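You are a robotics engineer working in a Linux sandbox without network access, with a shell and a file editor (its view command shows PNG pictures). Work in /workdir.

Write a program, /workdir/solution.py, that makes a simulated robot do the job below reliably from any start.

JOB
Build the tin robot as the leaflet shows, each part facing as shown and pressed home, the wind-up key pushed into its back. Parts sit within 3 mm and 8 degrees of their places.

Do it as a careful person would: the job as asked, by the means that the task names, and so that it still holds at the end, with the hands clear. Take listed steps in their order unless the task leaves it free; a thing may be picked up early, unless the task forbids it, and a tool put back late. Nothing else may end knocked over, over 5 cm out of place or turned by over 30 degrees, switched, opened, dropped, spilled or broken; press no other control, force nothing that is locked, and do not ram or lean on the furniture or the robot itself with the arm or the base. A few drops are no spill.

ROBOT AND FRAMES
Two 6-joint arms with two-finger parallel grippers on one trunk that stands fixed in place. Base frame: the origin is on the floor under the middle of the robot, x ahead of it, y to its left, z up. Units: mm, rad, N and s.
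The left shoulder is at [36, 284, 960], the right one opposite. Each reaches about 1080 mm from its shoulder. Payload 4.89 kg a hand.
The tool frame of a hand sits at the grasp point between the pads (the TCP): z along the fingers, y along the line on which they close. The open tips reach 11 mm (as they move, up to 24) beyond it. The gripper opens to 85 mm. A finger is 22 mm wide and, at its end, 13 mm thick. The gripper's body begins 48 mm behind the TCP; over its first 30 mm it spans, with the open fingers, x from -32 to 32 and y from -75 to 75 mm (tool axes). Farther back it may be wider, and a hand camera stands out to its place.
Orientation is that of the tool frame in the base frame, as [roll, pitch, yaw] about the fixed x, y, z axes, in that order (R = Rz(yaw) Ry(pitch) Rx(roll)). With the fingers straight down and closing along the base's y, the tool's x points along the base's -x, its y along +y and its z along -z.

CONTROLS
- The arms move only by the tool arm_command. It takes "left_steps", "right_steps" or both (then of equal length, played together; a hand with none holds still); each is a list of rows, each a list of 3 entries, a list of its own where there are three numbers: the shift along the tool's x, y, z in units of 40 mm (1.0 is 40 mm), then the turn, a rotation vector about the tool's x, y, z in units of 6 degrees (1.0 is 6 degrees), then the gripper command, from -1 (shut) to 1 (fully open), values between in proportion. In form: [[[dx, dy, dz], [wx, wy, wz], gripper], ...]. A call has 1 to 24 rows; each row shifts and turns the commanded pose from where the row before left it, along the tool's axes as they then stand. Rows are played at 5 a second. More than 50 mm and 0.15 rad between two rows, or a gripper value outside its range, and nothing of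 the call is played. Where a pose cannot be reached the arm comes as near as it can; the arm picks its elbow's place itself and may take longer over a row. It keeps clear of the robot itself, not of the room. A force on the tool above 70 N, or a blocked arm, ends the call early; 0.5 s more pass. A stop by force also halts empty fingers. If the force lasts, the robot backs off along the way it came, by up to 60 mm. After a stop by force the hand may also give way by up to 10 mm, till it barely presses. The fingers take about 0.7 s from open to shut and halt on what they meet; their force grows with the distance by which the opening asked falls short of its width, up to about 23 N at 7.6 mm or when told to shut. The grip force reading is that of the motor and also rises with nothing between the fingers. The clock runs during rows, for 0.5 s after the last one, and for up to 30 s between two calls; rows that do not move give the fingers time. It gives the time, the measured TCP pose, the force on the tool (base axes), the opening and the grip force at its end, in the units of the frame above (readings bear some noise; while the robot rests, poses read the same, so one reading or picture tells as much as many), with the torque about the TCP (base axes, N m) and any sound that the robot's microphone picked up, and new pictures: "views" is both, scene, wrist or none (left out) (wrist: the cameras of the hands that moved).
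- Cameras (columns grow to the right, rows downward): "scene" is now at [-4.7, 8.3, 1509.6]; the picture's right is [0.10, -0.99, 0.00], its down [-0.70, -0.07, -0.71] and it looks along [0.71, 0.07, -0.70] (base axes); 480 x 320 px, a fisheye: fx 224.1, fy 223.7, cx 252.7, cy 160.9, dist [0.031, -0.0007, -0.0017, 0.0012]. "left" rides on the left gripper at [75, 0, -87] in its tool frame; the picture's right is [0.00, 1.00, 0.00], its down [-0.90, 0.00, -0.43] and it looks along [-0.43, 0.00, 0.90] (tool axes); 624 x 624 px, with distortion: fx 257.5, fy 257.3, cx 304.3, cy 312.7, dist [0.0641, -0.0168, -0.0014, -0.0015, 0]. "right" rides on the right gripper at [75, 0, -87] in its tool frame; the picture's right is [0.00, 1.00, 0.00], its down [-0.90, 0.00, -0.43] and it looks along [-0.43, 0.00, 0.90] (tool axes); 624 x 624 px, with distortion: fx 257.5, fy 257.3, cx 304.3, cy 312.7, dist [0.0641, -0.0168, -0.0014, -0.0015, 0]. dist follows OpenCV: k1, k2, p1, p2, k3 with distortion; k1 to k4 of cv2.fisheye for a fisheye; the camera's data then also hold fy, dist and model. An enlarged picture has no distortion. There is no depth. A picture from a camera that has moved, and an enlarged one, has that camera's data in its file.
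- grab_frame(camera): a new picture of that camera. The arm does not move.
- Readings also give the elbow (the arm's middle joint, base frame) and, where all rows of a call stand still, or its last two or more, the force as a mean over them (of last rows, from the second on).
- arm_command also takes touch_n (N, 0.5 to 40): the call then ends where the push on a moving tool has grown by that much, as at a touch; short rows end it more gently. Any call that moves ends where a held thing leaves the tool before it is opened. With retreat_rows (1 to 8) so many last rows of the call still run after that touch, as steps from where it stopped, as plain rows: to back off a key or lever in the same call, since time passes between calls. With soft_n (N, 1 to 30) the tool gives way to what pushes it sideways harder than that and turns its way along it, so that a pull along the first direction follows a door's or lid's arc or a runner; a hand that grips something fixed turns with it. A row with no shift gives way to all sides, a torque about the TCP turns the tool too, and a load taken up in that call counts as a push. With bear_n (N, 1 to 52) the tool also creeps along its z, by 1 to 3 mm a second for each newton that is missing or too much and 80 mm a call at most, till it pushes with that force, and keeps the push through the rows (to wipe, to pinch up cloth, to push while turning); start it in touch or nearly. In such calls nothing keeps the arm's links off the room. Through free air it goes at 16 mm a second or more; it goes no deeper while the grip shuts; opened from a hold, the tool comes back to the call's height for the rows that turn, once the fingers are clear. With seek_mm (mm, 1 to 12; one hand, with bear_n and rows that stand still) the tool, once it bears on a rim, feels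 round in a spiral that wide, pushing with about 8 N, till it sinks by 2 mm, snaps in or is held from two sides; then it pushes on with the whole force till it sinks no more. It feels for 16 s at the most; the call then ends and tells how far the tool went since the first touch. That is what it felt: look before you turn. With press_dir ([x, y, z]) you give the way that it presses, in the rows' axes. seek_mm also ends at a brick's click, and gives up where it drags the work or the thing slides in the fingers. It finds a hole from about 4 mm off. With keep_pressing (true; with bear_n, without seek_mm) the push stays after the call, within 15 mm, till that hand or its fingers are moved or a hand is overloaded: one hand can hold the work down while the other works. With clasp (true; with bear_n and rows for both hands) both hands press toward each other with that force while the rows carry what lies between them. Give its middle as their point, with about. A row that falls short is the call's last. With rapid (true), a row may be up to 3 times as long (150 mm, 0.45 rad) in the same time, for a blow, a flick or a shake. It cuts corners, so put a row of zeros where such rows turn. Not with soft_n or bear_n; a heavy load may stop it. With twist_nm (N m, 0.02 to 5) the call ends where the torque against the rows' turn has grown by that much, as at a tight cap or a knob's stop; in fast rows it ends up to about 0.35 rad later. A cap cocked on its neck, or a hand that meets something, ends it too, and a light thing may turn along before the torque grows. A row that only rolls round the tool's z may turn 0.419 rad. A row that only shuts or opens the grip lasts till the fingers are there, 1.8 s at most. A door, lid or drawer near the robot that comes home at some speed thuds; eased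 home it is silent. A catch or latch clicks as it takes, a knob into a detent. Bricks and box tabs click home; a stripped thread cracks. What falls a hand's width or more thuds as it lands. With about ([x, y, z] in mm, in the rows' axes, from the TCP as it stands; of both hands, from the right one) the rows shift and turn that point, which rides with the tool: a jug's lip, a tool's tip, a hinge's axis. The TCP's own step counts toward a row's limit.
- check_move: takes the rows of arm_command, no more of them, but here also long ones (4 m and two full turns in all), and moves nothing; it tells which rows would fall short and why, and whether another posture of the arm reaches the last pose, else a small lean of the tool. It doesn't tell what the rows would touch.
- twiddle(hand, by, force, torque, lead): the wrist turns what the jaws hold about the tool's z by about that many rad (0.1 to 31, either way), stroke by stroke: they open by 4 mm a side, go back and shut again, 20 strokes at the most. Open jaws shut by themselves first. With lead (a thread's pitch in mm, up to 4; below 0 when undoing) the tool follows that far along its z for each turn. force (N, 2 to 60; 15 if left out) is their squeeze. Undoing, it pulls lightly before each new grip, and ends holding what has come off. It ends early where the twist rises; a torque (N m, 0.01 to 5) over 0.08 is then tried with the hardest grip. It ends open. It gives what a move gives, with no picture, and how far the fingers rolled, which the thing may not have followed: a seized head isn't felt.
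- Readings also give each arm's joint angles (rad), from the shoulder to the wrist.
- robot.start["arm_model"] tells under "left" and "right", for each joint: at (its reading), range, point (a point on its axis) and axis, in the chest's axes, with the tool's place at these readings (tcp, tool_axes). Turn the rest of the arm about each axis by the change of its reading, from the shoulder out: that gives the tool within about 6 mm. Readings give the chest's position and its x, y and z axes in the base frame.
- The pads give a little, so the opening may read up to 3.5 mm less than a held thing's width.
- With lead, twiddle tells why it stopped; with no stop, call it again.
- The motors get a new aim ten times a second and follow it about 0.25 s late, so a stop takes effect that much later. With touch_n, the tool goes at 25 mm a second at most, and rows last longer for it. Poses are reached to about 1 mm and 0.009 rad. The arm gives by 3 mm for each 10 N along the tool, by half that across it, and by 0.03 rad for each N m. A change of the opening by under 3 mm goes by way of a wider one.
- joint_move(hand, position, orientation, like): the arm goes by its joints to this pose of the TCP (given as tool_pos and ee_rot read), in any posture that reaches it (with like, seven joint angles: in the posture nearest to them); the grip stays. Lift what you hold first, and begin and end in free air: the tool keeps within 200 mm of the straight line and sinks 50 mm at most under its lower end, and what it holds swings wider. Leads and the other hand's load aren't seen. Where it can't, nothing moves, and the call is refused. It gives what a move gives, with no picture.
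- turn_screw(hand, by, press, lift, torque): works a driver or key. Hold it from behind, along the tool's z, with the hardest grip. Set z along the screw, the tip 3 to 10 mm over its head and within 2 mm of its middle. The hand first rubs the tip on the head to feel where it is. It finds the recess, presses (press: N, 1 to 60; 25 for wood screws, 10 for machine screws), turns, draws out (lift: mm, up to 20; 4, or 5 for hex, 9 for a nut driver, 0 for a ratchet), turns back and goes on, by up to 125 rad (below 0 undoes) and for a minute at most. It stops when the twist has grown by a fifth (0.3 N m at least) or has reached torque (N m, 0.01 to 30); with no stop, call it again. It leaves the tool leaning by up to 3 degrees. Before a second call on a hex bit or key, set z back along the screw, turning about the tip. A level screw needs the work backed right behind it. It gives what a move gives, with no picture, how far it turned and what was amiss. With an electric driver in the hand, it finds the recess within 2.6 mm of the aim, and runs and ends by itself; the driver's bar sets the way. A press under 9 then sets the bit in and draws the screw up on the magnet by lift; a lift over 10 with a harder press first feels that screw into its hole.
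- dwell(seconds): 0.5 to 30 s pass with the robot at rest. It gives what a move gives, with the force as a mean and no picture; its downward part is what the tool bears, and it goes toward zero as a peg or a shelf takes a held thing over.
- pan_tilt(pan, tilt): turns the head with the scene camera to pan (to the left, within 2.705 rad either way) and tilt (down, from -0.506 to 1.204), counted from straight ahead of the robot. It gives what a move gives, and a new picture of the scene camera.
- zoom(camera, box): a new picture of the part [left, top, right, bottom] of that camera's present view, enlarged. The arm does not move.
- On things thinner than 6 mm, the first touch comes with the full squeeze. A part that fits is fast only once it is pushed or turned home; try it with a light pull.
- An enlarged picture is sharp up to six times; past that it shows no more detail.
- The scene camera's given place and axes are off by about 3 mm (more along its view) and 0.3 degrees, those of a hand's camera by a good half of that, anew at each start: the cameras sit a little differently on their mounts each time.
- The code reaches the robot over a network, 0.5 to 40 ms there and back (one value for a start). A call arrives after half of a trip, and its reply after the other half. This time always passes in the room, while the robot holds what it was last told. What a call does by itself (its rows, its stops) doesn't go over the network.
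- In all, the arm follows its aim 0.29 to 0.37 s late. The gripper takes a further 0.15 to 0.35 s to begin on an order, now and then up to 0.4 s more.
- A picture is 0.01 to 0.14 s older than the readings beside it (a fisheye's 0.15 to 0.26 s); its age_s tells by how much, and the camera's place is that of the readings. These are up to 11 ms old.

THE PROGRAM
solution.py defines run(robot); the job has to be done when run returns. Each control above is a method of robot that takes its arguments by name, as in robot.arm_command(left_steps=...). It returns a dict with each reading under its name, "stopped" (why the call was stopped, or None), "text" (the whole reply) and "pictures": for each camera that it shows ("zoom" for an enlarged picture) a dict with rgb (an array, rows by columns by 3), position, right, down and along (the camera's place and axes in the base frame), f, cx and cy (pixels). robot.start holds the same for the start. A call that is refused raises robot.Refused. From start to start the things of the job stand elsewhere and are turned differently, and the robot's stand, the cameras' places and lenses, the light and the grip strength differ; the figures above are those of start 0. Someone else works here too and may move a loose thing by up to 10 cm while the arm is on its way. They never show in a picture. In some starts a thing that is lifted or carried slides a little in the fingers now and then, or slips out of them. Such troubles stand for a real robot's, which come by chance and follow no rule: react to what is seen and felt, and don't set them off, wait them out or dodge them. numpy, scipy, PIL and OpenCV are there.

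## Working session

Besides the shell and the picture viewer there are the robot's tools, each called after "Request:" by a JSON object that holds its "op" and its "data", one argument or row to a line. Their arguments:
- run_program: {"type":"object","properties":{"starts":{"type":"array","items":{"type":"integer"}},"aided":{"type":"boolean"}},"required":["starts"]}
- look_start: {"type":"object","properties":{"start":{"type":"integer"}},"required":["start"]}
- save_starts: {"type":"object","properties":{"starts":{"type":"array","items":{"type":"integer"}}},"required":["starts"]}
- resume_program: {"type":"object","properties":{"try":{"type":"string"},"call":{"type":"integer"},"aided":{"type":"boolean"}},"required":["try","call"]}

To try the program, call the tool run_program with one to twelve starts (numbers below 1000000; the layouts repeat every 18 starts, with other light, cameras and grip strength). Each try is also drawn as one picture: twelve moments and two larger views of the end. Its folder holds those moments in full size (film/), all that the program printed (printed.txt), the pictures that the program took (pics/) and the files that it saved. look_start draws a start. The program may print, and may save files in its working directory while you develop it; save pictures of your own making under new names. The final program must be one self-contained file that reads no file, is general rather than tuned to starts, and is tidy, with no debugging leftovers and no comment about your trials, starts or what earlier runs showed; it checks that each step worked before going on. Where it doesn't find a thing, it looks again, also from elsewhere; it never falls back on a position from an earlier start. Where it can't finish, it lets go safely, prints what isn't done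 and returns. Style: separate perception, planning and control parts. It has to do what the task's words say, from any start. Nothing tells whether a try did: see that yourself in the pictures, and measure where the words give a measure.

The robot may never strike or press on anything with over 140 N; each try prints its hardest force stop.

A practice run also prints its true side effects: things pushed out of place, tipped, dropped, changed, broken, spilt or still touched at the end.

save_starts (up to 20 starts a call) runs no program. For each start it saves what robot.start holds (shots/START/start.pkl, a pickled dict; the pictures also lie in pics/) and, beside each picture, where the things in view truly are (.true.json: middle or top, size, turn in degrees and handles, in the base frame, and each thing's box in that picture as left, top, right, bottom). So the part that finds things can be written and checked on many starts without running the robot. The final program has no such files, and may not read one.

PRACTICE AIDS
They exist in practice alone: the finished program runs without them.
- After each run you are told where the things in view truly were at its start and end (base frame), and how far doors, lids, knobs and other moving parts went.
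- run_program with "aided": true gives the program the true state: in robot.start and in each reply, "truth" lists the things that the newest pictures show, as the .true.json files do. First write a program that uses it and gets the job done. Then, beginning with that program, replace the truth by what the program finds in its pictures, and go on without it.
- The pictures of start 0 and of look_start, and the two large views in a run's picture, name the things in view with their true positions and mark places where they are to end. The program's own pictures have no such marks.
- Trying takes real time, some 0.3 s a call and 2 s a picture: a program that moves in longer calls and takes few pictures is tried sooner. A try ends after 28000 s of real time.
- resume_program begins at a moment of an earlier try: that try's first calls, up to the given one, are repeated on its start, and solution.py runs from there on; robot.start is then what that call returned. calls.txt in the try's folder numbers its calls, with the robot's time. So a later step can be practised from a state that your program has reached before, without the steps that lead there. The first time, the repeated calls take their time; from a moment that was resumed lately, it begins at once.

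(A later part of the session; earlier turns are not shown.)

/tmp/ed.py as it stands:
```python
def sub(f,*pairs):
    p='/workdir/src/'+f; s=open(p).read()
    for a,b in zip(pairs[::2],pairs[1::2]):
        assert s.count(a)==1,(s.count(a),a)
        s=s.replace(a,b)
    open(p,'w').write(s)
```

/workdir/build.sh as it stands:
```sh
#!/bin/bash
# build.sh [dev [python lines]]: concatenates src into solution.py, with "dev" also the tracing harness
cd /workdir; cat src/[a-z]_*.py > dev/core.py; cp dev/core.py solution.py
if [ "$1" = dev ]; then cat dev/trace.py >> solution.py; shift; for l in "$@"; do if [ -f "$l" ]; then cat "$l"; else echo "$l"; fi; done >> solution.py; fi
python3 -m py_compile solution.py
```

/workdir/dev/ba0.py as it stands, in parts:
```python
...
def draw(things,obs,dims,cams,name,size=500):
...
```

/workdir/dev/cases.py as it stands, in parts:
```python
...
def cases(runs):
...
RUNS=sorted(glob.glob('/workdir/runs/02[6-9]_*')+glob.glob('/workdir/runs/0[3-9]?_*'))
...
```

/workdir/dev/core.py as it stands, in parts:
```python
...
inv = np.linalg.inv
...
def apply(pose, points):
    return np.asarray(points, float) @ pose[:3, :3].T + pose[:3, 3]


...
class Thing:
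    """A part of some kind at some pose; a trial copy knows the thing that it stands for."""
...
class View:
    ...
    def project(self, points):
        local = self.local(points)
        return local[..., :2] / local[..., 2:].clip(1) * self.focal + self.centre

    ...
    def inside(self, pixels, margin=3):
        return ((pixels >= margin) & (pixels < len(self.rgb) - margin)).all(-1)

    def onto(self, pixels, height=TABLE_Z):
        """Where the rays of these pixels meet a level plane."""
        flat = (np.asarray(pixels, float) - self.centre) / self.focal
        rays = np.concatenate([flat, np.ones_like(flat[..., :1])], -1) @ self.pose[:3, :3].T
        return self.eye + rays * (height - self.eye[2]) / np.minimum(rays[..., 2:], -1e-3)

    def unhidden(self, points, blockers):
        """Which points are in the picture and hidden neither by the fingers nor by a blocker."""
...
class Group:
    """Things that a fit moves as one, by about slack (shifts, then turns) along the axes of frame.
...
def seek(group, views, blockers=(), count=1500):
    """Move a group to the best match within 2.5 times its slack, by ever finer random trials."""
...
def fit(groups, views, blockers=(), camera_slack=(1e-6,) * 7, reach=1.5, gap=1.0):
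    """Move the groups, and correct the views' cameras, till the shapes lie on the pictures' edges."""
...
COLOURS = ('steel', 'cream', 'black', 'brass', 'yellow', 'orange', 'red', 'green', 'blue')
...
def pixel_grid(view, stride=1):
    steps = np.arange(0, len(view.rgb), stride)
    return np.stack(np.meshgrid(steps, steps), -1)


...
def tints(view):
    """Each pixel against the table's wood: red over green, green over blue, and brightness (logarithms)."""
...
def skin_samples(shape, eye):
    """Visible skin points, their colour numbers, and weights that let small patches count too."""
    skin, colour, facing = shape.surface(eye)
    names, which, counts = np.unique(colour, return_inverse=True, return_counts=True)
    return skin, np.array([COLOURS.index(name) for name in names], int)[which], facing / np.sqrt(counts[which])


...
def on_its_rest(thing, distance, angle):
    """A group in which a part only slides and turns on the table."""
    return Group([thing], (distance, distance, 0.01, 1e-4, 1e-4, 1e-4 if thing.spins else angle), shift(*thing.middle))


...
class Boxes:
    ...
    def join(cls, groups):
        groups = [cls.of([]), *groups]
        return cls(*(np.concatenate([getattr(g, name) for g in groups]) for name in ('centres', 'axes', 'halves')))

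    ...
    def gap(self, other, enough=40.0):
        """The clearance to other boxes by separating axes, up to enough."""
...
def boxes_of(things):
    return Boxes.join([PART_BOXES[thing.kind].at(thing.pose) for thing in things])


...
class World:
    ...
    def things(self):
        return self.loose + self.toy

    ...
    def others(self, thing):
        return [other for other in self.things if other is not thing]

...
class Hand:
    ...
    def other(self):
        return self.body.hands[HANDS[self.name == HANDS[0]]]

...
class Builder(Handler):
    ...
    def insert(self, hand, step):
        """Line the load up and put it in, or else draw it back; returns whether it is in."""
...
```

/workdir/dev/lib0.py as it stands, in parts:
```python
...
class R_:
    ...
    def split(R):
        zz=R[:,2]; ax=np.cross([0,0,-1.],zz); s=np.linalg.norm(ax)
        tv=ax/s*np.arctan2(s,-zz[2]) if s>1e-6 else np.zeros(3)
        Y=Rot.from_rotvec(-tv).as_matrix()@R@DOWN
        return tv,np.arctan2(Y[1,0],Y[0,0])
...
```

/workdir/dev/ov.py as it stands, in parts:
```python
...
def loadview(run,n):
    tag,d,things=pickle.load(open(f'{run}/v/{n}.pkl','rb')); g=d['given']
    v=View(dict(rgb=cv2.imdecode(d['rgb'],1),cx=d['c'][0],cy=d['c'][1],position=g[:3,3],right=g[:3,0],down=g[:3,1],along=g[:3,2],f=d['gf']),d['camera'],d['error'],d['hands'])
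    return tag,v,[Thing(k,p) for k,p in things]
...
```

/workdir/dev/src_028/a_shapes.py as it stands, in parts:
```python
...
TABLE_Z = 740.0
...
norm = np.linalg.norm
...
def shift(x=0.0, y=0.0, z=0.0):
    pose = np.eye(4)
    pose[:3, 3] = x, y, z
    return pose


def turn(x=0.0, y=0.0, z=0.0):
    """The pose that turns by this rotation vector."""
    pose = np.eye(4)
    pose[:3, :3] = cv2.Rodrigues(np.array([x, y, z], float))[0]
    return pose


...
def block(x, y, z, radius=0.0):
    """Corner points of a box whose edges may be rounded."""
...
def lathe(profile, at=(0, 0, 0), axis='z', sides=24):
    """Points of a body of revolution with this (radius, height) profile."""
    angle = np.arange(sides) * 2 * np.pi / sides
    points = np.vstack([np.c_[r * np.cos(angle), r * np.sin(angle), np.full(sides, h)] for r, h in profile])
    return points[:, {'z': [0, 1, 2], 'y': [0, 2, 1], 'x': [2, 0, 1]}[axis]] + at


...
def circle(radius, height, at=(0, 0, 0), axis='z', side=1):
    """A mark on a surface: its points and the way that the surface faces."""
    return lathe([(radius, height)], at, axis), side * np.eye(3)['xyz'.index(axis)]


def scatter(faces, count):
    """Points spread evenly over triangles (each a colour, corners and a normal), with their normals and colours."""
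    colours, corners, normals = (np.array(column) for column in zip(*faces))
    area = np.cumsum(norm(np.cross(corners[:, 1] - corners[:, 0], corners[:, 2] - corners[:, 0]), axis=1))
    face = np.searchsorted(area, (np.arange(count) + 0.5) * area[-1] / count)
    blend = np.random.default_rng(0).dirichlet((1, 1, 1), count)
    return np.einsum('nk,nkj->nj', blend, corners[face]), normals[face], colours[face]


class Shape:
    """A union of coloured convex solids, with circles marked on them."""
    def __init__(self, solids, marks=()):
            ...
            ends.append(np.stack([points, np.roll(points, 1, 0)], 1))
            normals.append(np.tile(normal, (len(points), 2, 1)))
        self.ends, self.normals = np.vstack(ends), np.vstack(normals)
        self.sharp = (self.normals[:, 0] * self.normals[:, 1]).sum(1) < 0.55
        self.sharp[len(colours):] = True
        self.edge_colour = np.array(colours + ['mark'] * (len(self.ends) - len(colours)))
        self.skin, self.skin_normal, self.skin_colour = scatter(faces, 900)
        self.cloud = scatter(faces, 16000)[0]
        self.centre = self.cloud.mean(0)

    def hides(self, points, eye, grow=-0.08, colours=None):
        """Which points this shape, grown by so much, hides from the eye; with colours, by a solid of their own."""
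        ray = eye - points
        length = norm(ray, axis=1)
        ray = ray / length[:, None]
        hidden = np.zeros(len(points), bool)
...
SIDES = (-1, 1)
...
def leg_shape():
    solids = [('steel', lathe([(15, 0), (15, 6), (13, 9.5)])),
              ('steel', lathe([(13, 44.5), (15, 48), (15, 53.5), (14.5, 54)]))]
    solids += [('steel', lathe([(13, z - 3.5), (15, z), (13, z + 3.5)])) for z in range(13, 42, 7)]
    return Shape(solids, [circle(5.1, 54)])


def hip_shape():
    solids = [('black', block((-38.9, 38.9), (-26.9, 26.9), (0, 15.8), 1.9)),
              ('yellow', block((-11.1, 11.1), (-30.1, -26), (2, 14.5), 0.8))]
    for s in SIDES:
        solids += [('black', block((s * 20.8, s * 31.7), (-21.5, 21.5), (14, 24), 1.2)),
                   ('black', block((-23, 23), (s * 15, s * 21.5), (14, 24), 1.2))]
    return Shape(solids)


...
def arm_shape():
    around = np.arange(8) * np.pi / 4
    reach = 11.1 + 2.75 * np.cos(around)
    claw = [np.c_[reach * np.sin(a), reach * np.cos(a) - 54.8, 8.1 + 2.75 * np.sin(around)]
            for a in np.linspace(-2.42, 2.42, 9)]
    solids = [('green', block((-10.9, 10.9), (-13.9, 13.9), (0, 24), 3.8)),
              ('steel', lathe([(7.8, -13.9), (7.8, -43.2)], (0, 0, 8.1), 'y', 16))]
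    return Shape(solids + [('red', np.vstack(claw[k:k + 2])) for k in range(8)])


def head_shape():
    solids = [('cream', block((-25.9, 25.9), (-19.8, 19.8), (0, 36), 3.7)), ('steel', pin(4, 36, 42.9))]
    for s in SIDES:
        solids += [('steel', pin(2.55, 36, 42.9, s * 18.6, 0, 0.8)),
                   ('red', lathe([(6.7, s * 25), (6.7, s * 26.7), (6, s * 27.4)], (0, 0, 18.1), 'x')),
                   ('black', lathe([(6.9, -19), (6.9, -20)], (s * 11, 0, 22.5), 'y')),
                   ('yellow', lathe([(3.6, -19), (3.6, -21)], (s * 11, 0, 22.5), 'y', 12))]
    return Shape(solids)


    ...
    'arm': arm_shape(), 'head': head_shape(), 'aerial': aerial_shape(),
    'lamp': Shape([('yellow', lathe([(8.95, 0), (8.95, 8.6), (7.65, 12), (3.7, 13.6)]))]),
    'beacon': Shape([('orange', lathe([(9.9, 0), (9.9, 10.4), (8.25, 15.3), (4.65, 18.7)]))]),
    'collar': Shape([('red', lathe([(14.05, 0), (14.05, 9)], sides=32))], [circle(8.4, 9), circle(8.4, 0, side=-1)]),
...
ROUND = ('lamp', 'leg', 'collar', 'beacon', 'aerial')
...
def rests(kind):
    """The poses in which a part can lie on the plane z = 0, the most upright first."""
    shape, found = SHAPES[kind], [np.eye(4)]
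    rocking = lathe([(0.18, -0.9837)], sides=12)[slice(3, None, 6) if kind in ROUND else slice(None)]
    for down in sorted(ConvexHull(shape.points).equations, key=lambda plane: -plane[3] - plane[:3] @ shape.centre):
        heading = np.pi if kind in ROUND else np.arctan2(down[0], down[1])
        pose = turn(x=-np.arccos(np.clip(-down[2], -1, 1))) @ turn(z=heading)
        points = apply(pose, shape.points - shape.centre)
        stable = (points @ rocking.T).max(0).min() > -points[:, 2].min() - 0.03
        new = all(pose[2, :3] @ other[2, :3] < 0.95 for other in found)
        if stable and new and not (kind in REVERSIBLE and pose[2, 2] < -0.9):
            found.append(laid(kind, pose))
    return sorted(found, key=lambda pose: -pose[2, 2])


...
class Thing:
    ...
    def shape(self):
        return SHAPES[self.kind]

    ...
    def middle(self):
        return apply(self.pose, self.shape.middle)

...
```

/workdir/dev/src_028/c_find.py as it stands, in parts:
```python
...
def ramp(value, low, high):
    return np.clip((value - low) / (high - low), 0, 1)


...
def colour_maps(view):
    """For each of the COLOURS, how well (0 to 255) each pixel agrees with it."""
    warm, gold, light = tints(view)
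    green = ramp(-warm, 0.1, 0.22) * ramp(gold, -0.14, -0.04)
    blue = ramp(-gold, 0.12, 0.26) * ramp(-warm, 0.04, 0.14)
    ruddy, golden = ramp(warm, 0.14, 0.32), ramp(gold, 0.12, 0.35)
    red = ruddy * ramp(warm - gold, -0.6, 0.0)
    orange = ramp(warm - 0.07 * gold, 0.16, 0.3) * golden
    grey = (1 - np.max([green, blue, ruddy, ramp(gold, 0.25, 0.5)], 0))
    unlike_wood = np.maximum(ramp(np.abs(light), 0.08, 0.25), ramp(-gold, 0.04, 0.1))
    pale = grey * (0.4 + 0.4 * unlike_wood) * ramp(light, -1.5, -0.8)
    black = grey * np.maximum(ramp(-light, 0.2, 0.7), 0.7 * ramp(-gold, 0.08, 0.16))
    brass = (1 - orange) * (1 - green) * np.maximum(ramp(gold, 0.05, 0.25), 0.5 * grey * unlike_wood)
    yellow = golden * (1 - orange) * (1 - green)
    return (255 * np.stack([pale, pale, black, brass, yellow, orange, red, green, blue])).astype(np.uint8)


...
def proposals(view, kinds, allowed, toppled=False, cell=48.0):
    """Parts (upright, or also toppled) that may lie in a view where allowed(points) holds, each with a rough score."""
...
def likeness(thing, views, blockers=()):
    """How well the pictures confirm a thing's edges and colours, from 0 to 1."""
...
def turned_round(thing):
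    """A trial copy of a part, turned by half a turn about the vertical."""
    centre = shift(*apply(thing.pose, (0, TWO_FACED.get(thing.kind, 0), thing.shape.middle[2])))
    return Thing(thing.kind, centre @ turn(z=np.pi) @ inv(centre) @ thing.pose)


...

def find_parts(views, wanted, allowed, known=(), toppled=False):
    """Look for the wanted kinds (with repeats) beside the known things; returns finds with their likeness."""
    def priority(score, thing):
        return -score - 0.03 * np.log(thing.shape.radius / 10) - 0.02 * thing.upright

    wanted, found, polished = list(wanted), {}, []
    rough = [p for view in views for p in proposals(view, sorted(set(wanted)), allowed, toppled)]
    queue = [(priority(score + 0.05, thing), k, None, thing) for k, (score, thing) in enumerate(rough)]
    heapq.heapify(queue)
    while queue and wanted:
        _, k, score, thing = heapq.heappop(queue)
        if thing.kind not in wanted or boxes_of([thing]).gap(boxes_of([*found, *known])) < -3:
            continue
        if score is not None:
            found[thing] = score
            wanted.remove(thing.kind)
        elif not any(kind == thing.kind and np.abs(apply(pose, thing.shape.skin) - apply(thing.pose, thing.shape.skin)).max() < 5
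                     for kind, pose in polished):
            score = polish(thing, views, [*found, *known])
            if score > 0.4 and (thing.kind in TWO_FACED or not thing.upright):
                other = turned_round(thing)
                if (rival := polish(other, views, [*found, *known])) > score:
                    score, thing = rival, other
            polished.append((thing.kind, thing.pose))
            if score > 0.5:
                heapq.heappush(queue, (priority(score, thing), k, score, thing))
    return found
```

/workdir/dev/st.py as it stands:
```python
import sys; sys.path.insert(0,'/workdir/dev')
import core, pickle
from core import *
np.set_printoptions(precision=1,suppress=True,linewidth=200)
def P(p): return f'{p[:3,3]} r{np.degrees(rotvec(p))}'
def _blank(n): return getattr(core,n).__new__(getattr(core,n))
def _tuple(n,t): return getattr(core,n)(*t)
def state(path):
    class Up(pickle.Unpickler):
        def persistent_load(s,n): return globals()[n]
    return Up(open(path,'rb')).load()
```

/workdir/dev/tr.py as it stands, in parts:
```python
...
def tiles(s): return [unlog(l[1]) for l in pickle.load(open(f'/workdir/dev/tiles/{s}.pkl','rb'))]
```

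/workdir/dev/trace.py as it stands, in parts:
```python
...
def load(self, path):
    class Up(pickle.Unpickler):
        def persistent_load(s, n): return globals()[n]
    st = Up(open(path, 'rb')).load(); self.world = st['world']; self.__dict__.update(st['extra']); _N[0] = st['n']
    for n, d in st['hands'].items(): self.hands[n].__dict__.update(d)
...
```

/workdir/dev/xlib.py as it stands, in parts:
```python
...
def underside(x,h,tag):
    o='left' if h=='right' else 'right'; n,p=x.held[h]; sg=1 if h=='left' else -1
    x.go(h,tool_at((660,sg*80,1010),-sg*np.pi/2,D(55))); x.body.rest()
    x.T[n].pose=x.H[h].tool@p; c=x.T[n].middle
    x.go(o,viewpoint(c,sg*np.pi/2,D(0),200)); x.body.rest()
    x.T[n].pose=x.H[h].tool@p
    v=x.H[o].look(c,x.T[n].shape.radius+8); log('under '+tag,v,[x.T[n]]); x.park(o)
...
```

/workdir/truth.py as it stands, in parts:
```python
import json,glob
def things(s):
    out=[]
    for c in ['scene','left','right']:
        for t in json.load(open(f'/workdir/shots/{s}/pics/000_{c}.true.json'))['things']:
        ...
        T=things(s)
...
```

View /tmp/ov.png

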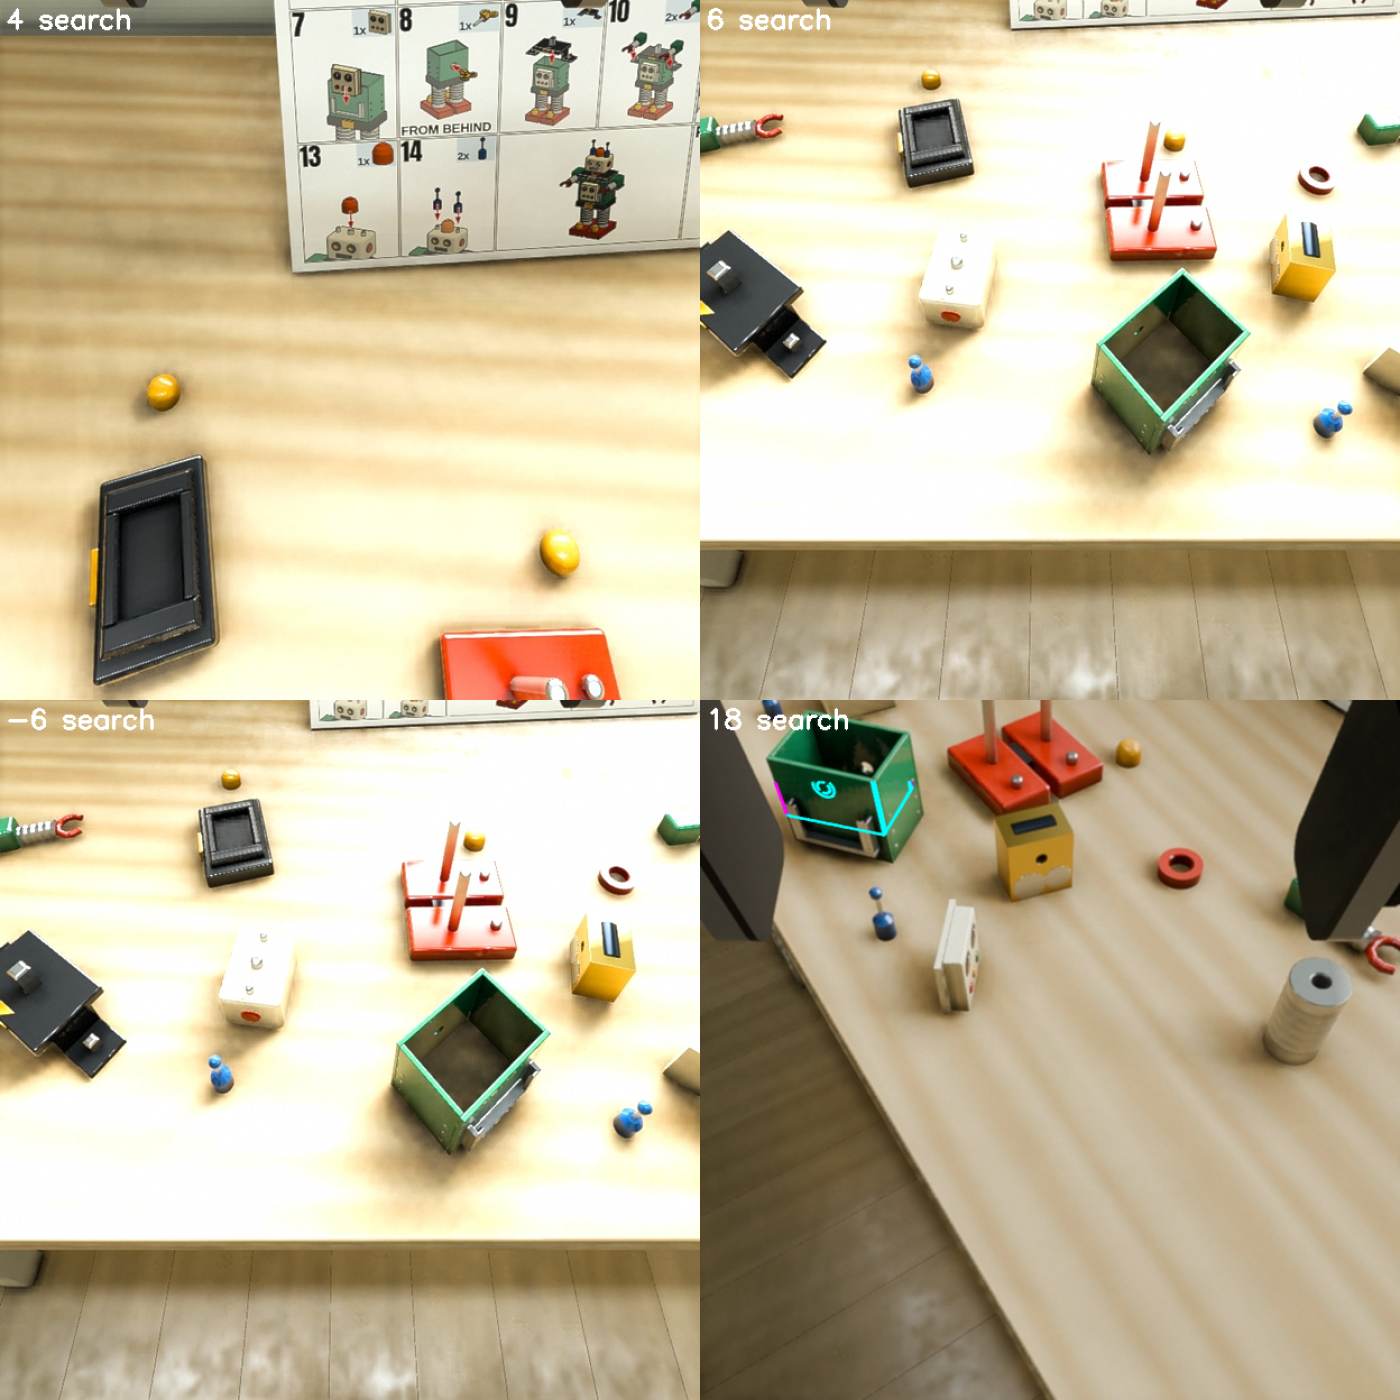

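```bash
cd /workdir; cat dev/tr.py; cat > /tmp/c2.py <<'EOF'
import sys; sys.path.insert(0,'/workdir/dev')
from tr import *
from ov import loadview
def wood(view):
    ground = view.onto(pixel_grid(view, 6))
    table = (ground[..., 0] > 620) & (ground[..., 0] < 960) & (np.abs(ground[..., 1]) < 540)
    return np.median(view.rgb[::6, ::6][table], axis=0).astype(int)
for s in range(18):
    V=tiles(s); print(s,[ (v.camera[0],*wood(v).tolist()) for v in (V[0],V[6],V[1],V[7])])
V=[loadview('runs/028_start5',n)[1] for n in range(8)];print([ (v.camera[0],*wood(v).tolist()) for v in (V[0],V[6],V[1],V[7])])
EOF
python3 /tmp/c2.py
```

```text
import sys; sys.path.insert(0,'/workdir/dev'); sys.path.insert(0,'/workdir')
from xlib import *
import truth
NAME={'robot foot unit':'feet','toe lamp':'lamp','ribbed leg':'leg','hip block':'hip','clockwork motor':'motor','chest shell':'chest','dial panel':'panel','wind-up key':'key','shoulder yoke':'yoke','claw arm':'arm','neck collar':'collar','robot head':'head','head beacon':'beacon','aerial':'aerial'}
def true_things(s):
    out=[]
    for t in truth.things(s%18):
        if t['name'] in NAME:
            k=NAME[t['name']]; m=SHAPES[k].middle
            out.append(Thing(k,on_table(*t['centre'][:2],D(t['yaw']))@shift(-m[0],-m[1],0)))
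    return out
def tiles(s): return [unlog(l[1]) for l in pickle.load(open(f'/workdir/dev/tiles/{s}.pkl','rb'))]
0 [('l', 177, 161, 140), ('l', 179, 161, 137), ('r', 194, 178, 152), ('r', 188, 169, 142)]
1 [('l', 175, 151, 120), ('l', 174, 149, 116), ('r', 144, 126, 96), ('r', 152, 133, 104)]
2 [('l', 192, 170, 144), ('l', 188, 165, 136), ('r', 175, 159, 137), ('r', 174, 156, 134)]
3 [('l', 218, 201, 180), ('l', 207, 189, 167), ('r', 174, 160, 137), ('r', 156, 143, 123)]
4 [('l', 199, 182, 157), ('l', 203, 184, 158), ('r', 196, 183, 160), ('r', 192, 179, 156)]
5 [('l', 254, 248, 213), ('l', 254, 249, 210), ('r', 189, 173, 143), ('r', 202, 185, 153)]
6 [('l', 165, 143, 113), ('l', 155, 132, 101), ('r', 195, 172, 135), ('r', 201, 175, 134)]
7 [('l', 223, 195, 170), ('l', 214, 186, 160), ('r', 197, 185, 162), ('r', 171, 159, 137)]
8 [('l', 255, 254, 219), ('l', 254, 249, 206), ('r', 188, 174, 142), ('r', 182, 167, 140)]
9 [('l', 181, 173, 153), ('l', 195, 185, 163), ('r', 162, 150, 128), ('r', 168, 154, 131)]
10 [('l', 181, 159, 131), ('l', 167, 147, 120), ('r', 160, 143, 115), ('r', 178, 159, 129)]
11 [('l', 167, 144, 118), ('l', 167, 143, 117), ('r', 161, 149, 126), ('r', 175, 162, 138)]
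12 [('l', 201, 187, 162), ('l', 205, 188, 161), ('r', 181, 161, 134), ('r', 193, 171, 142)]
13 [('l', 208, 189, 169), ('l', 205, 185, 165), ('r', 203, 182, 149), ('r', 193, 173, 142)]
14 [('l', 185, 162, 130), ('l', 186, 162, 129), ('r', 195, 173, 142), ('r', 184, 162, 133)]
15 [('l', 182, 162, 136), ('l', 200, 176, 144), ('r', 182, 157, 131), ('r', 181, 156, 129)]
16 [('l', 184, 166, 142), ('l', 174, 156, 133), ('r', 196, 179, 155), ('r', 197, 180, 156)]
17 [('l', 180, 165, 144), ('l', 188, 171, 147), ('r', 186, 171, 149), ('r', 182, 167, 145)]
[('l', 254, 250, 216), ('l', 254, 254, 230), ('r', 191, 175, 145), ('r', 190, 173, 145)]
```

```bash
cd /workdir; cat > /tmp/c3.py <<'EOF'
import sys; sys.path.insert(0,'/workdir/dev')
from tr import *
from ov import loadview
from st import state
import collections
Dn=collections.defaultdict(list)
def add(V,T,over):
    for v in V:
        tt=np.stack(tints(v),-1); o=over and v.camera=='left'
        for t in T:
            if not v.inside(v.project(t.middle),20): continue
            c=Thing(t.kind,t.pose); seek(on_its_rest(c,2.5,0.06),[v],[x for x in T if x is not t],240)
            skin,col,w=skin_samples(t.shape,apply(inv(c.pose),v.eye)); skin=apply(c.pose,skin); seen=v.unhidden(skin,[x for x in T if x is not t])
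            u,vv=v.project(skin[seen]).round().astype(int).T
            for k in set(col[seen]): Dn[COLOURS[k],t.kind,o].append(tt[vv,u][col[seen]==k])
        g=pixel_grid(v,9).reshape(-1,2); p=v.onto(g); ok=(p[:,0]>650)&(p[:,0]<950)&(abs(p[:,1])<540)
        ok[ok]=v.unhidden(p[ok],T); Dn['wood','',o].append(tt[g[ok,1],g[ok,0]])
for s in (0,1,3,5,6,7,8,9,12):
    F=[Thing(k,p) for k,p,_ in pickle.load(open(f'/workdir/dev/tiles/found{s}.pkl','rb'))[0]]
    add(tiles(s),F,s in (5,8))
for k in sorted(Dn):
    a=np.vstack(Dn[k])
    if len(a)>150: print(k,len(a),' '.join(f'{n}[{" ".join(f"{x:.2f}" for x in np.percentile(a[:,i],(10,50,90) if k[0]!="wood" else (1,50,99)))}]' for i,n in enumerate(('warm','gold','light'))))
EOF
python3 /tmp/c3.py
```

```text
('black', 'hip', False) 3169 warm[-0.15 -0.09 0.09] gold[-0.19 -0.13 0.22] light[-1.95 -0.99 -0.38]
('black', 'hip', True) 970 warm[-0.12 -0.04 0.10] gold[-0.20 -0.11 0.17] light[-1.98 -1.02 -0.43]
('black', 'motor', False) 496 warm[-0.32 -0.15 0.02] gold[-0.34 -0.17 0.26] light[-1.23 -0.70 -0.02]
('black', 'panel', False) 257 warm[0.03 0.08 0.12] gold[0.08 0.19 0.30] light[-1.18 -0.71 -0.34]
('black', 'yoke', False) 4230 warm[-0.14 -0.09 0.06] gold[-0.21 -0.14 0.13] light[-1.30 -0.74 -0.08]
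('black', 'yoke', True) 1356 warm[-0.13 -0.07 0.09] gold[-0.18 -0.14 0.16] light[-1.59 -0.96 -0.53]
('blue', 'aerial', False) 10829 warm[-0.77 -0.21 0.00] gold[-0.58 -0.33 -0.03] light[-0.98 -0.29 0.07]
('blue', 'aerial', True) 1233 warm[-0.68 -0.11 0.07] gold[-0.54 -0.25 0.00] light[-1.05 -0.41 0.11]
('brass', 'key', False) 4273 warm[-0.01 0.06 0.19] gold[0.01 0.29 0.89] light[-0.65 -0.17 0.20]
('brass', 'motor', False) 4282 warm[0.01 0.14 0.25] gold[0.09 0.49 1.70] light[-0.55 -0.15 0.07]
('brass', 'motor', True) 400 warm[0.09 0.17 0.31] gold[0.15 0.50 2.02] light[-0.54 -0.16 -0.00]
('cream', 'head', False) 3900 warm[-0.09 -0.05 0.08] gold[-0.15 -0.07 0.21] light[-0.44 0.16 0.38]
('cream', 'head', True) 734 warm[-0.02 0.04 0.15] gold[-0.18 0.03 0.29] light[-0.62 -0.07 0.20]
('cream', 'panel', False) 3643 warm[-0.08 0.03 0.07] gold[-0.13 0.11 0.22] light[-0.60 -0.19 0.33]
('green', 'arm', False) 7716 warm[-0.84 -0.36 -0.08] gold[0.00 0.19 0.40] light[-1.01 -0.41 -0.04]
('green', 'arm', True) 766 warm[-0.79 -0.34 -0.07] gold[-0.01 0.16 0.37] light[-1.15 -0.32 -0.12]
('green', 'chest', False) 2744 warm[-0.99 -0.29 -0.00] gold[0.12 0.35 0.49] light[-1.68 -0.95 -0.42]
('green', 'chest', True) 835 warm[-0.92 -0.17 0.02] gold[0.10 0.37 0.52] light[-1.71 -0.83 -0.24]
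('orange', 'beacon', False) 7287 warm[0.24 0.55 0.69] gold[0.11 0.92 1.89] light[-0.59 -0.13 0.14]
('red', 'arm', False) 2097 warm[0.25 0.57 0.97] gold[-0.08 0.09 0.43] light[-0.48 -0.12 0.04]
('red', 'arm', True) 334 warm[0.18 0.54 0.96] gold[-0.09 0.12 0.53] light[-0.64 -0.18 -0.02]
('red', 'collar', False) 6058 warm[0.11 0.60 1.06] gold[-0.06 0.19 0.74] light[-0.85 -0.15 0.09]
('red', 'collar', True) 406 warm[-0.00 0.13 0.79] gold[-0.14 0.09 0.52] light[-1.03 -0.23 0.14]
('red', 'feet', False) 4285 warm[0.21 0.77 1.19] gold[-0.11 0.16 0.91] light[-0.78 -0.02 0.11]
('red', 'feet', True) 837 warm[-0.02 0.77 1.13] gold[-0.16 0.13 0.94] light[-0.83 -0.01 0.16]
('steel', 'aerial', False) 1203 warm[-0.31 -0.03 0.02] gold[-0.42 -0.08 0.04] light[-0.39 -0.23 -0.09]
('steel', 'arm', False) 3872 warm[-0.11 -0.04 0.07] gold[-0.17 -0.04 0.14] light[-0.68 -0.27 0.27]
('steel', 'arm', True) 587 warm[-0.09 0.00 0.13] gold[-0.18 -0.04 0.15] light[-0.77 -0.34 0.12]
('steel', 'chest', False) 159 warm[-0.19 -0.04 0.06] gold[-0.12 0.05 0.21] light[-1.12 -0.47 0.01]
('steel', 'feet', False) 885 warm[0.04 0.50 1.22] gold[-0.09 0.17 0.63] light[-0.58 -0.28 -0.07]
('steel', 'feet', True) 198 warm[0.07 0.44 1.16] gold[-0.10 0.20 0.83] light[-0.54 -0.21 -0.07]
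('steel', 'head', False) 265 warm[-0.10 -0.07 -0.04] gold[-0.15 -0.08 -0.02] light[-0.26 -0.02 0.29]
('steel', 'key', False) 1049 warm[-0.11 -0.06 0.03] gold[-0.18 -0.09 0.08] light[-0.61 -0.08 0.38]
('steel', 'leg', False) 5877 warm[-0.12 0.03 0.07] gold[-0.18 0.08 0.19] light[-0.59 -0.32 0.28]
('steel', 'leg', True) 264 warm[-0.07 0.10 0.14] gold[-0.17 0.12 0.23] light[-0.61 -0.18 0.19]
('steel', 'yoke', False) 498 warm[-0.11 -0.05 0.03] gold[-0.16 -0.09 0.02] light[-1.59 -1.01 0.20]
('steel', 'yoke', True) 157 warm[-0.11 -0.02 0.07] gold[-0.14 -0.05 0.09] light[-1.83 -1.24 0.05]
('wood', '', False) 121291 warm[-0.04 -0.00 0.08] gold[-0.08 -0.00 0.17] light[-0.50 0.02 0.21]
('wood', '', True) 14101 warm[-0.11 -0.01 0.14] gold[-0.16 -0.01 0.25] light[-0.85 0.03 0.25]
('yellow', 'lamp', False) 13669 warm[0.08 0.19 0.30] gold[0.15 0.75 2.12] light[-0.49 -0.05 0.15]
('yellow', 'lamp', True) 2252 warm[-0.01 0.21 0.33] gold[0.11 1.01 2.01] light[-0.79 -0.22 0.05]
```

```bash
cd /workdir; cat dev/ed.py; cat > /tmp/e1.py <<'EOF'
import sys; sys.path.insert(0,'/workdir/dev')
from ed import sub
sub('a_shapes.py', """        self.centre = self.cloud.mean(0)
""", """        self.centre = self.cloud.mean(0)
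        self.wrapping = ConvexHull(self.points).equations

    def encloses(self, points):
        \"\"\"Which points lie within the shape's convex hull.\"\"\"
        return (points @ self.wrapping[:, :3].T + self.wrapping[:, 3]).max(1) < 0
""",
"""sorted(ConvexHull(shape.points).equations, key""", """sorted(shape.wrapping, key""",
"""def scatter(faces, count):""", """def socket(half):
    \"\"\"A square mark on a part's underside.\"\"\"
    return lathe([(half * np.sqrt(2), 0)], sides=8)[1::2], -np.eye(3)[2]


def scatter(faces, count):""",
"""                   ('black', block((-23, 23), (s * 15, s * 21.5), (14, 24), 1.2))]
    return Shape(solids)""", """                   ('black', block((-23, 23), (s * 15, s * 21.5), (14, 24), 1.2))]
    return Shape(solids, [circle(4.5, 0, (s * 22, 0, 0), side=-1) for s in SIDES])""",
"""for k in range(8)])


def head""", """for k in range(8)], [socket(4.3)])


def head""",
"""(s * 11, 0, 22.5), 'y', 12))]
    return Shape(solids)""", """(s * 11, 0, 22.5), 'y', 12))]
    return Shape(solids, [socket(5.7)])""",
"""(7.65, 12), (3.7, 13.6)]))]),""", """(7.65, 12), (3.7, 13.6)]))], [circle(4.4, 0, side=-1)]),""",
"""(8.25, 15.3), (4.65, 18.7)]))]),""", """(8.25, 15.3), (4.65, 18.7)]))], [circle(4.4, 0, side=-1)]),""",
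"""[circle(5.1, 54)])""", """[circle(5.1, 54), circle(5.1, 0, side=-1)])""")
sub('c_find.py', """    yellow = golden * (1 - orange) * (1 - green)
    return (255 * np.stack([pale, pale, black, brass, yellow, orange, red, green, blue])).astype(np.uint8)""",
"""    yellow = golden * (1 - orange) * ramp(warm, -0.02, 0.07)
    olive = 0.8 * ramp(gold, 0.12, 0.25) * ramp(-warm, -0.08, -0.02) * ramp(-light, 0.1, 0.35)
    return (255 * np.stack([pale, pale, black, brass, yellow, orange, red, np.maximum(green, olive), blue])).astype(np.uint8)""",
"""def find_parts(""", '''def overlaps(thing, others):
    """Whether a part reaches well into one of the others."""
    def share_within(outer, inner):
        core = 0.4 * inner.shape.centre + 0.6 * inner.shape.skin[::9]
        return outer.shape.encloses(apply(inv(outer.pose) @ inner.pose, core)).mean()

    return any(norm(other.middle - thing.middle) < other.shape.radius + thing.shape.radius and
               max(share_within(thing, other), share_within(other, thing)) > 0.15 for other in others)


def alike(thing, other):
    """Whether two trial parts are of one kind and in nearly one pose."""
    skin = thing.shape.skin[::9]
    return thing.kind == other.kind and np.abs(apply(thing.pose, skin) - apply(other.pose, skin)).max() < 5


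def find_parts(''',
"""boxes_of([thing]).gap(boxes_of([*found, *known])) < -3:""", """overlaps(thing, [*found, *known]):""",
"""        elif not any(kind == thing.kind and np.abs(apply(pose, thing.shape.skin) - apply(thing.pose, thing.shape.skin)).max() < 5
                     for kind, pose in polished):""", """        elif not any(alike(thing, other) for other in polished):""",
"""polished.append((thing.kind, thing.pose))""", """polished.append(thing)""",
"""    return found
""", '''    return found


def identify(views, kinds, allowed, known):
    """Which of these parts close pictures from several sides show, in what pose, and how surely (0 to 1)."""
    def sureness(group):
        seek(group, views, known, 900)
        fit([group], views, known, reach=0.9)
        fit([group], views, known, reach=0.5)
        return group.share * likeness(group.things[0], views, known)

    rough = sorted((p for view in views for p in proposals(view, kinds, allowed, True)), key=lambda p: -p[0])
    trials = {}
    for thing in [thing for _, thing in rough if not overlaps(thing, known)][:30]:
        for trial in [thing] if thing.spins else [thing, turned_round(thing)]:
            seek(on_its_rest(trial, 3.5, 0.08), views, known, 300)
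            if not any(alike(trial, other) for other in trials):
                trials[trial] = likeness(trial, views, known)
    results = [(0.0, None)]
    for thing in sorted(trials, key=trials.get)[-4:]:
        results.append((sureness(on_its_rest(thing, 1.5, 0.04)), thing))
        tilted = Thing(thing.kind, thing.pose)
        score = sureness(Group([tilted], (2.5, 2.5, 2.5, 0.2, 0.2, 0.2), shift(*tilted.middle)))
        if thing.kind in ROUND:
            tilted.pose = tilted.pose @ turn(z=np.arctan2(-tilted.pose[2, 0], tilted.pose[2, 1]))
        if tilted.pose[2, :3] @ thing.pose[2, :3] < 0.995 and apply(tilted.pose, tilted.shape.points)[:, 2].min() > TABLE_Z - 2:
            results.append((0.85 * score, tilted))
    return max(results, key=lambda result: result[0])
''')
EOF
python3 /tmp/e1.py; ./build.sh; cat > dev/t_ident.py <<'EOF'
import sys; sys.path.insert(0,'/workdir/dev')
from cases import *
import time
ims=[]; seen=set()
C=list(cases([r for r in RUNS if len(sys.argv)<2 or any(a in r for a in sys.argv[1].split(','))]))
for c in C:
    key=(c['run'],c['kind'],*(c['centre'][:2]/25).round())
    if key in seen: continue
    seen.add(key)
    V=[loadview(c['run'],n)[1] for n in c['close']]; t0=time.process_time()
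    s,t=identify(V,[c['kind']],lambda p: norm((p-c['centre'])[...,:2],axis=-1)<55,c['known'])
    old=c['found']
    same=t and old and (alike(t,old) or t.spins and norm(t.middle-old.middle)<3 and t.pose[2,2]*old.pose[2,2]>0)
    print(c['run'][-10:],c['kind'],c['close'],f'{s:.2f}',*((t.middle[:2],(t.pose[2,:3]*100).round().astype(int)) if t else ()),'same' if same else 'NEW',f'{time.process_time()-t0:.0f}s',flush=True)
    if not same: ims+=[cv2.resize(draw(v,[t] if t else [],f'{n}'),(380,380),interpolation=cv2.INTER_AREA) for v,n in zip(V,c['close'])]
if ims:
    ims+=[ims[0]*0]*(-len(ims)%4); cv2.imwrite('/tmp/ov.png',np.vstack([np.hstack(ims[i:i+4]) for i in range(0,len(ims),4)]))
EOF
python3 dev/t_ident.py
```

```text
def sub(f,*pairs):
    p='/workdir/src/'+f; s=open(p).read()
    for a,b in zip(pairs[::2],pairs[1::2]):
        assert s.count(a)==1,(s.count(a),a)
        s=s.replace(a,b)
    open(p,'w').write(s)
026_start0 feet [29, 30] 0.43 [770.5 -21.5] [  0   0 100] same 18s
027_start1 leg [45, 46] 0.36 [ 860. -171.] [  0   0 100] same 11s
027_start1 arm [94, 95] 0.37 [816.2 309.8] [  0   0 100] same 11s
027_start2 arm [85, 86] 0.37 [ 725.3 -376.1] [100  -5   0] same 9s
027_start3 feet [35, 36] 0.44 [867.7 108.7] [  0   0 100] same 15s
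027_start3 collar [66, 67] 0.52 [836.1  57.3] [  0   0 100] same 2s
027_start3 hip [68, 69] 0.29 [775.1 176.7] [  0   0 100] NEW 5s
027_start4 panel [62, 63] 0.43 [ 801.5 -367. ] [  0   0 100] same 7s
027_start4 yoke [85, 86] 0.44 [998.  100.8] [  0   0 100] same 15s
028_start5 chest [19, 20] 0.43 [668.1  74.9] [   0    0 -100] NEW 28s
028_start5 lamp [32, 33] 0.46 [855.5  34.6] [  0   0 100] same 2s
028_start5 chest [34, 35] 0.39 [663.  71.] [  0   0 100] same 27s
028_start5 aerial [46, 47] 0.56 [ 713.3 -181.9] [  0   0 100] same 2s
028_start5 feet [59, 60] 0.47 [784.2  60.5] [  0   0 100] same 16s
028_start5 lamp [72, 73] 0.36 [857.6  38.6] [  0  49 -87] NEW 2s
028_start5 leg [110, 111] 0.29 [ 789.1 -162.7] [  0 100   0] same 14s
028_start5 leg [121, 122] 0.34 [ 808.3 -100.7] [  0 100   0] NEW 13s
028_start5 leg [132, 133] 0.08 [1024.3  136.7] [  0 100   0] NEW 15s
028_start5 head [174, 175] 0.33 [723.2 201.5] [  0   0 100] same 12s
028_start5 leg [177, 178] 0.10 [1023.9  136.9] [  0 100   0] NEW 15s
028_start6 aerial [29, 30] 0.52 [794.3 110.5] [  0   0 100] same 2s
028_start6 feet [40, 41] 0.55 [685.4  84.4] [  0   0 100] same 15s
028_start6 lamp [53, 54] 0.63 [ 806.8 -381. ] [  0   0 100] same 2s
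028_start6 lamp [64, 65] 0.75 [ 765.9 -281.4] [  0   0 100] same 2s
028_start6 leg [83, 84] 0.38 [862.9 263. ] [  0   0 100] same 12s
028_start6 leg [94, 95] 0.34 [729.5 129.9] [  0   0 100] same 11s
028_start6 aerial [113, 114] 0.35 [623.7 355.5] [  0  99 -11] same 2s
028_start6 hip [115, 116] 0.36 [793.2 118.7] [   0    0 -100] same 5s
028_start6 chest [117, 118] 0.47 [649.6 235.2] [  0   0 100] NEW 31s
028_start6 hip [130, 131] 0.32 [742.9 239.9] [  0   0 100] same 6s
028_start6 arm [133, 134] 0.38 [743.5 340.1] [  0   0 100] same 9s
028_start6 hip [144, 145] 0.32 [746.1 232.9] [  0   0 100] same 6s
028_start6 motor [162, 163] 0.44 [694.8 141.1] [   0 -100    0] same 7s
028_start6 chest [181, 182] 0.32 [740.2 209.9] [   0 -100    0] same 33s
028_start6 chest [192, 193] 0.29 [686.4 166.7] [   0 -100    0] same 32s
028_start6 yoke [224, 225] 0.40 [ 650.7 -137.7] [  0   0 100] same 12s
028_start6 beacon [244, 245] 0.50 [ 836.9 -420.6] [  0   0 100] same 2s
028_start6 arm [246, 247] 0.24 [ 829.3 -402.8] [  0  24 -97] NEW 10s
```

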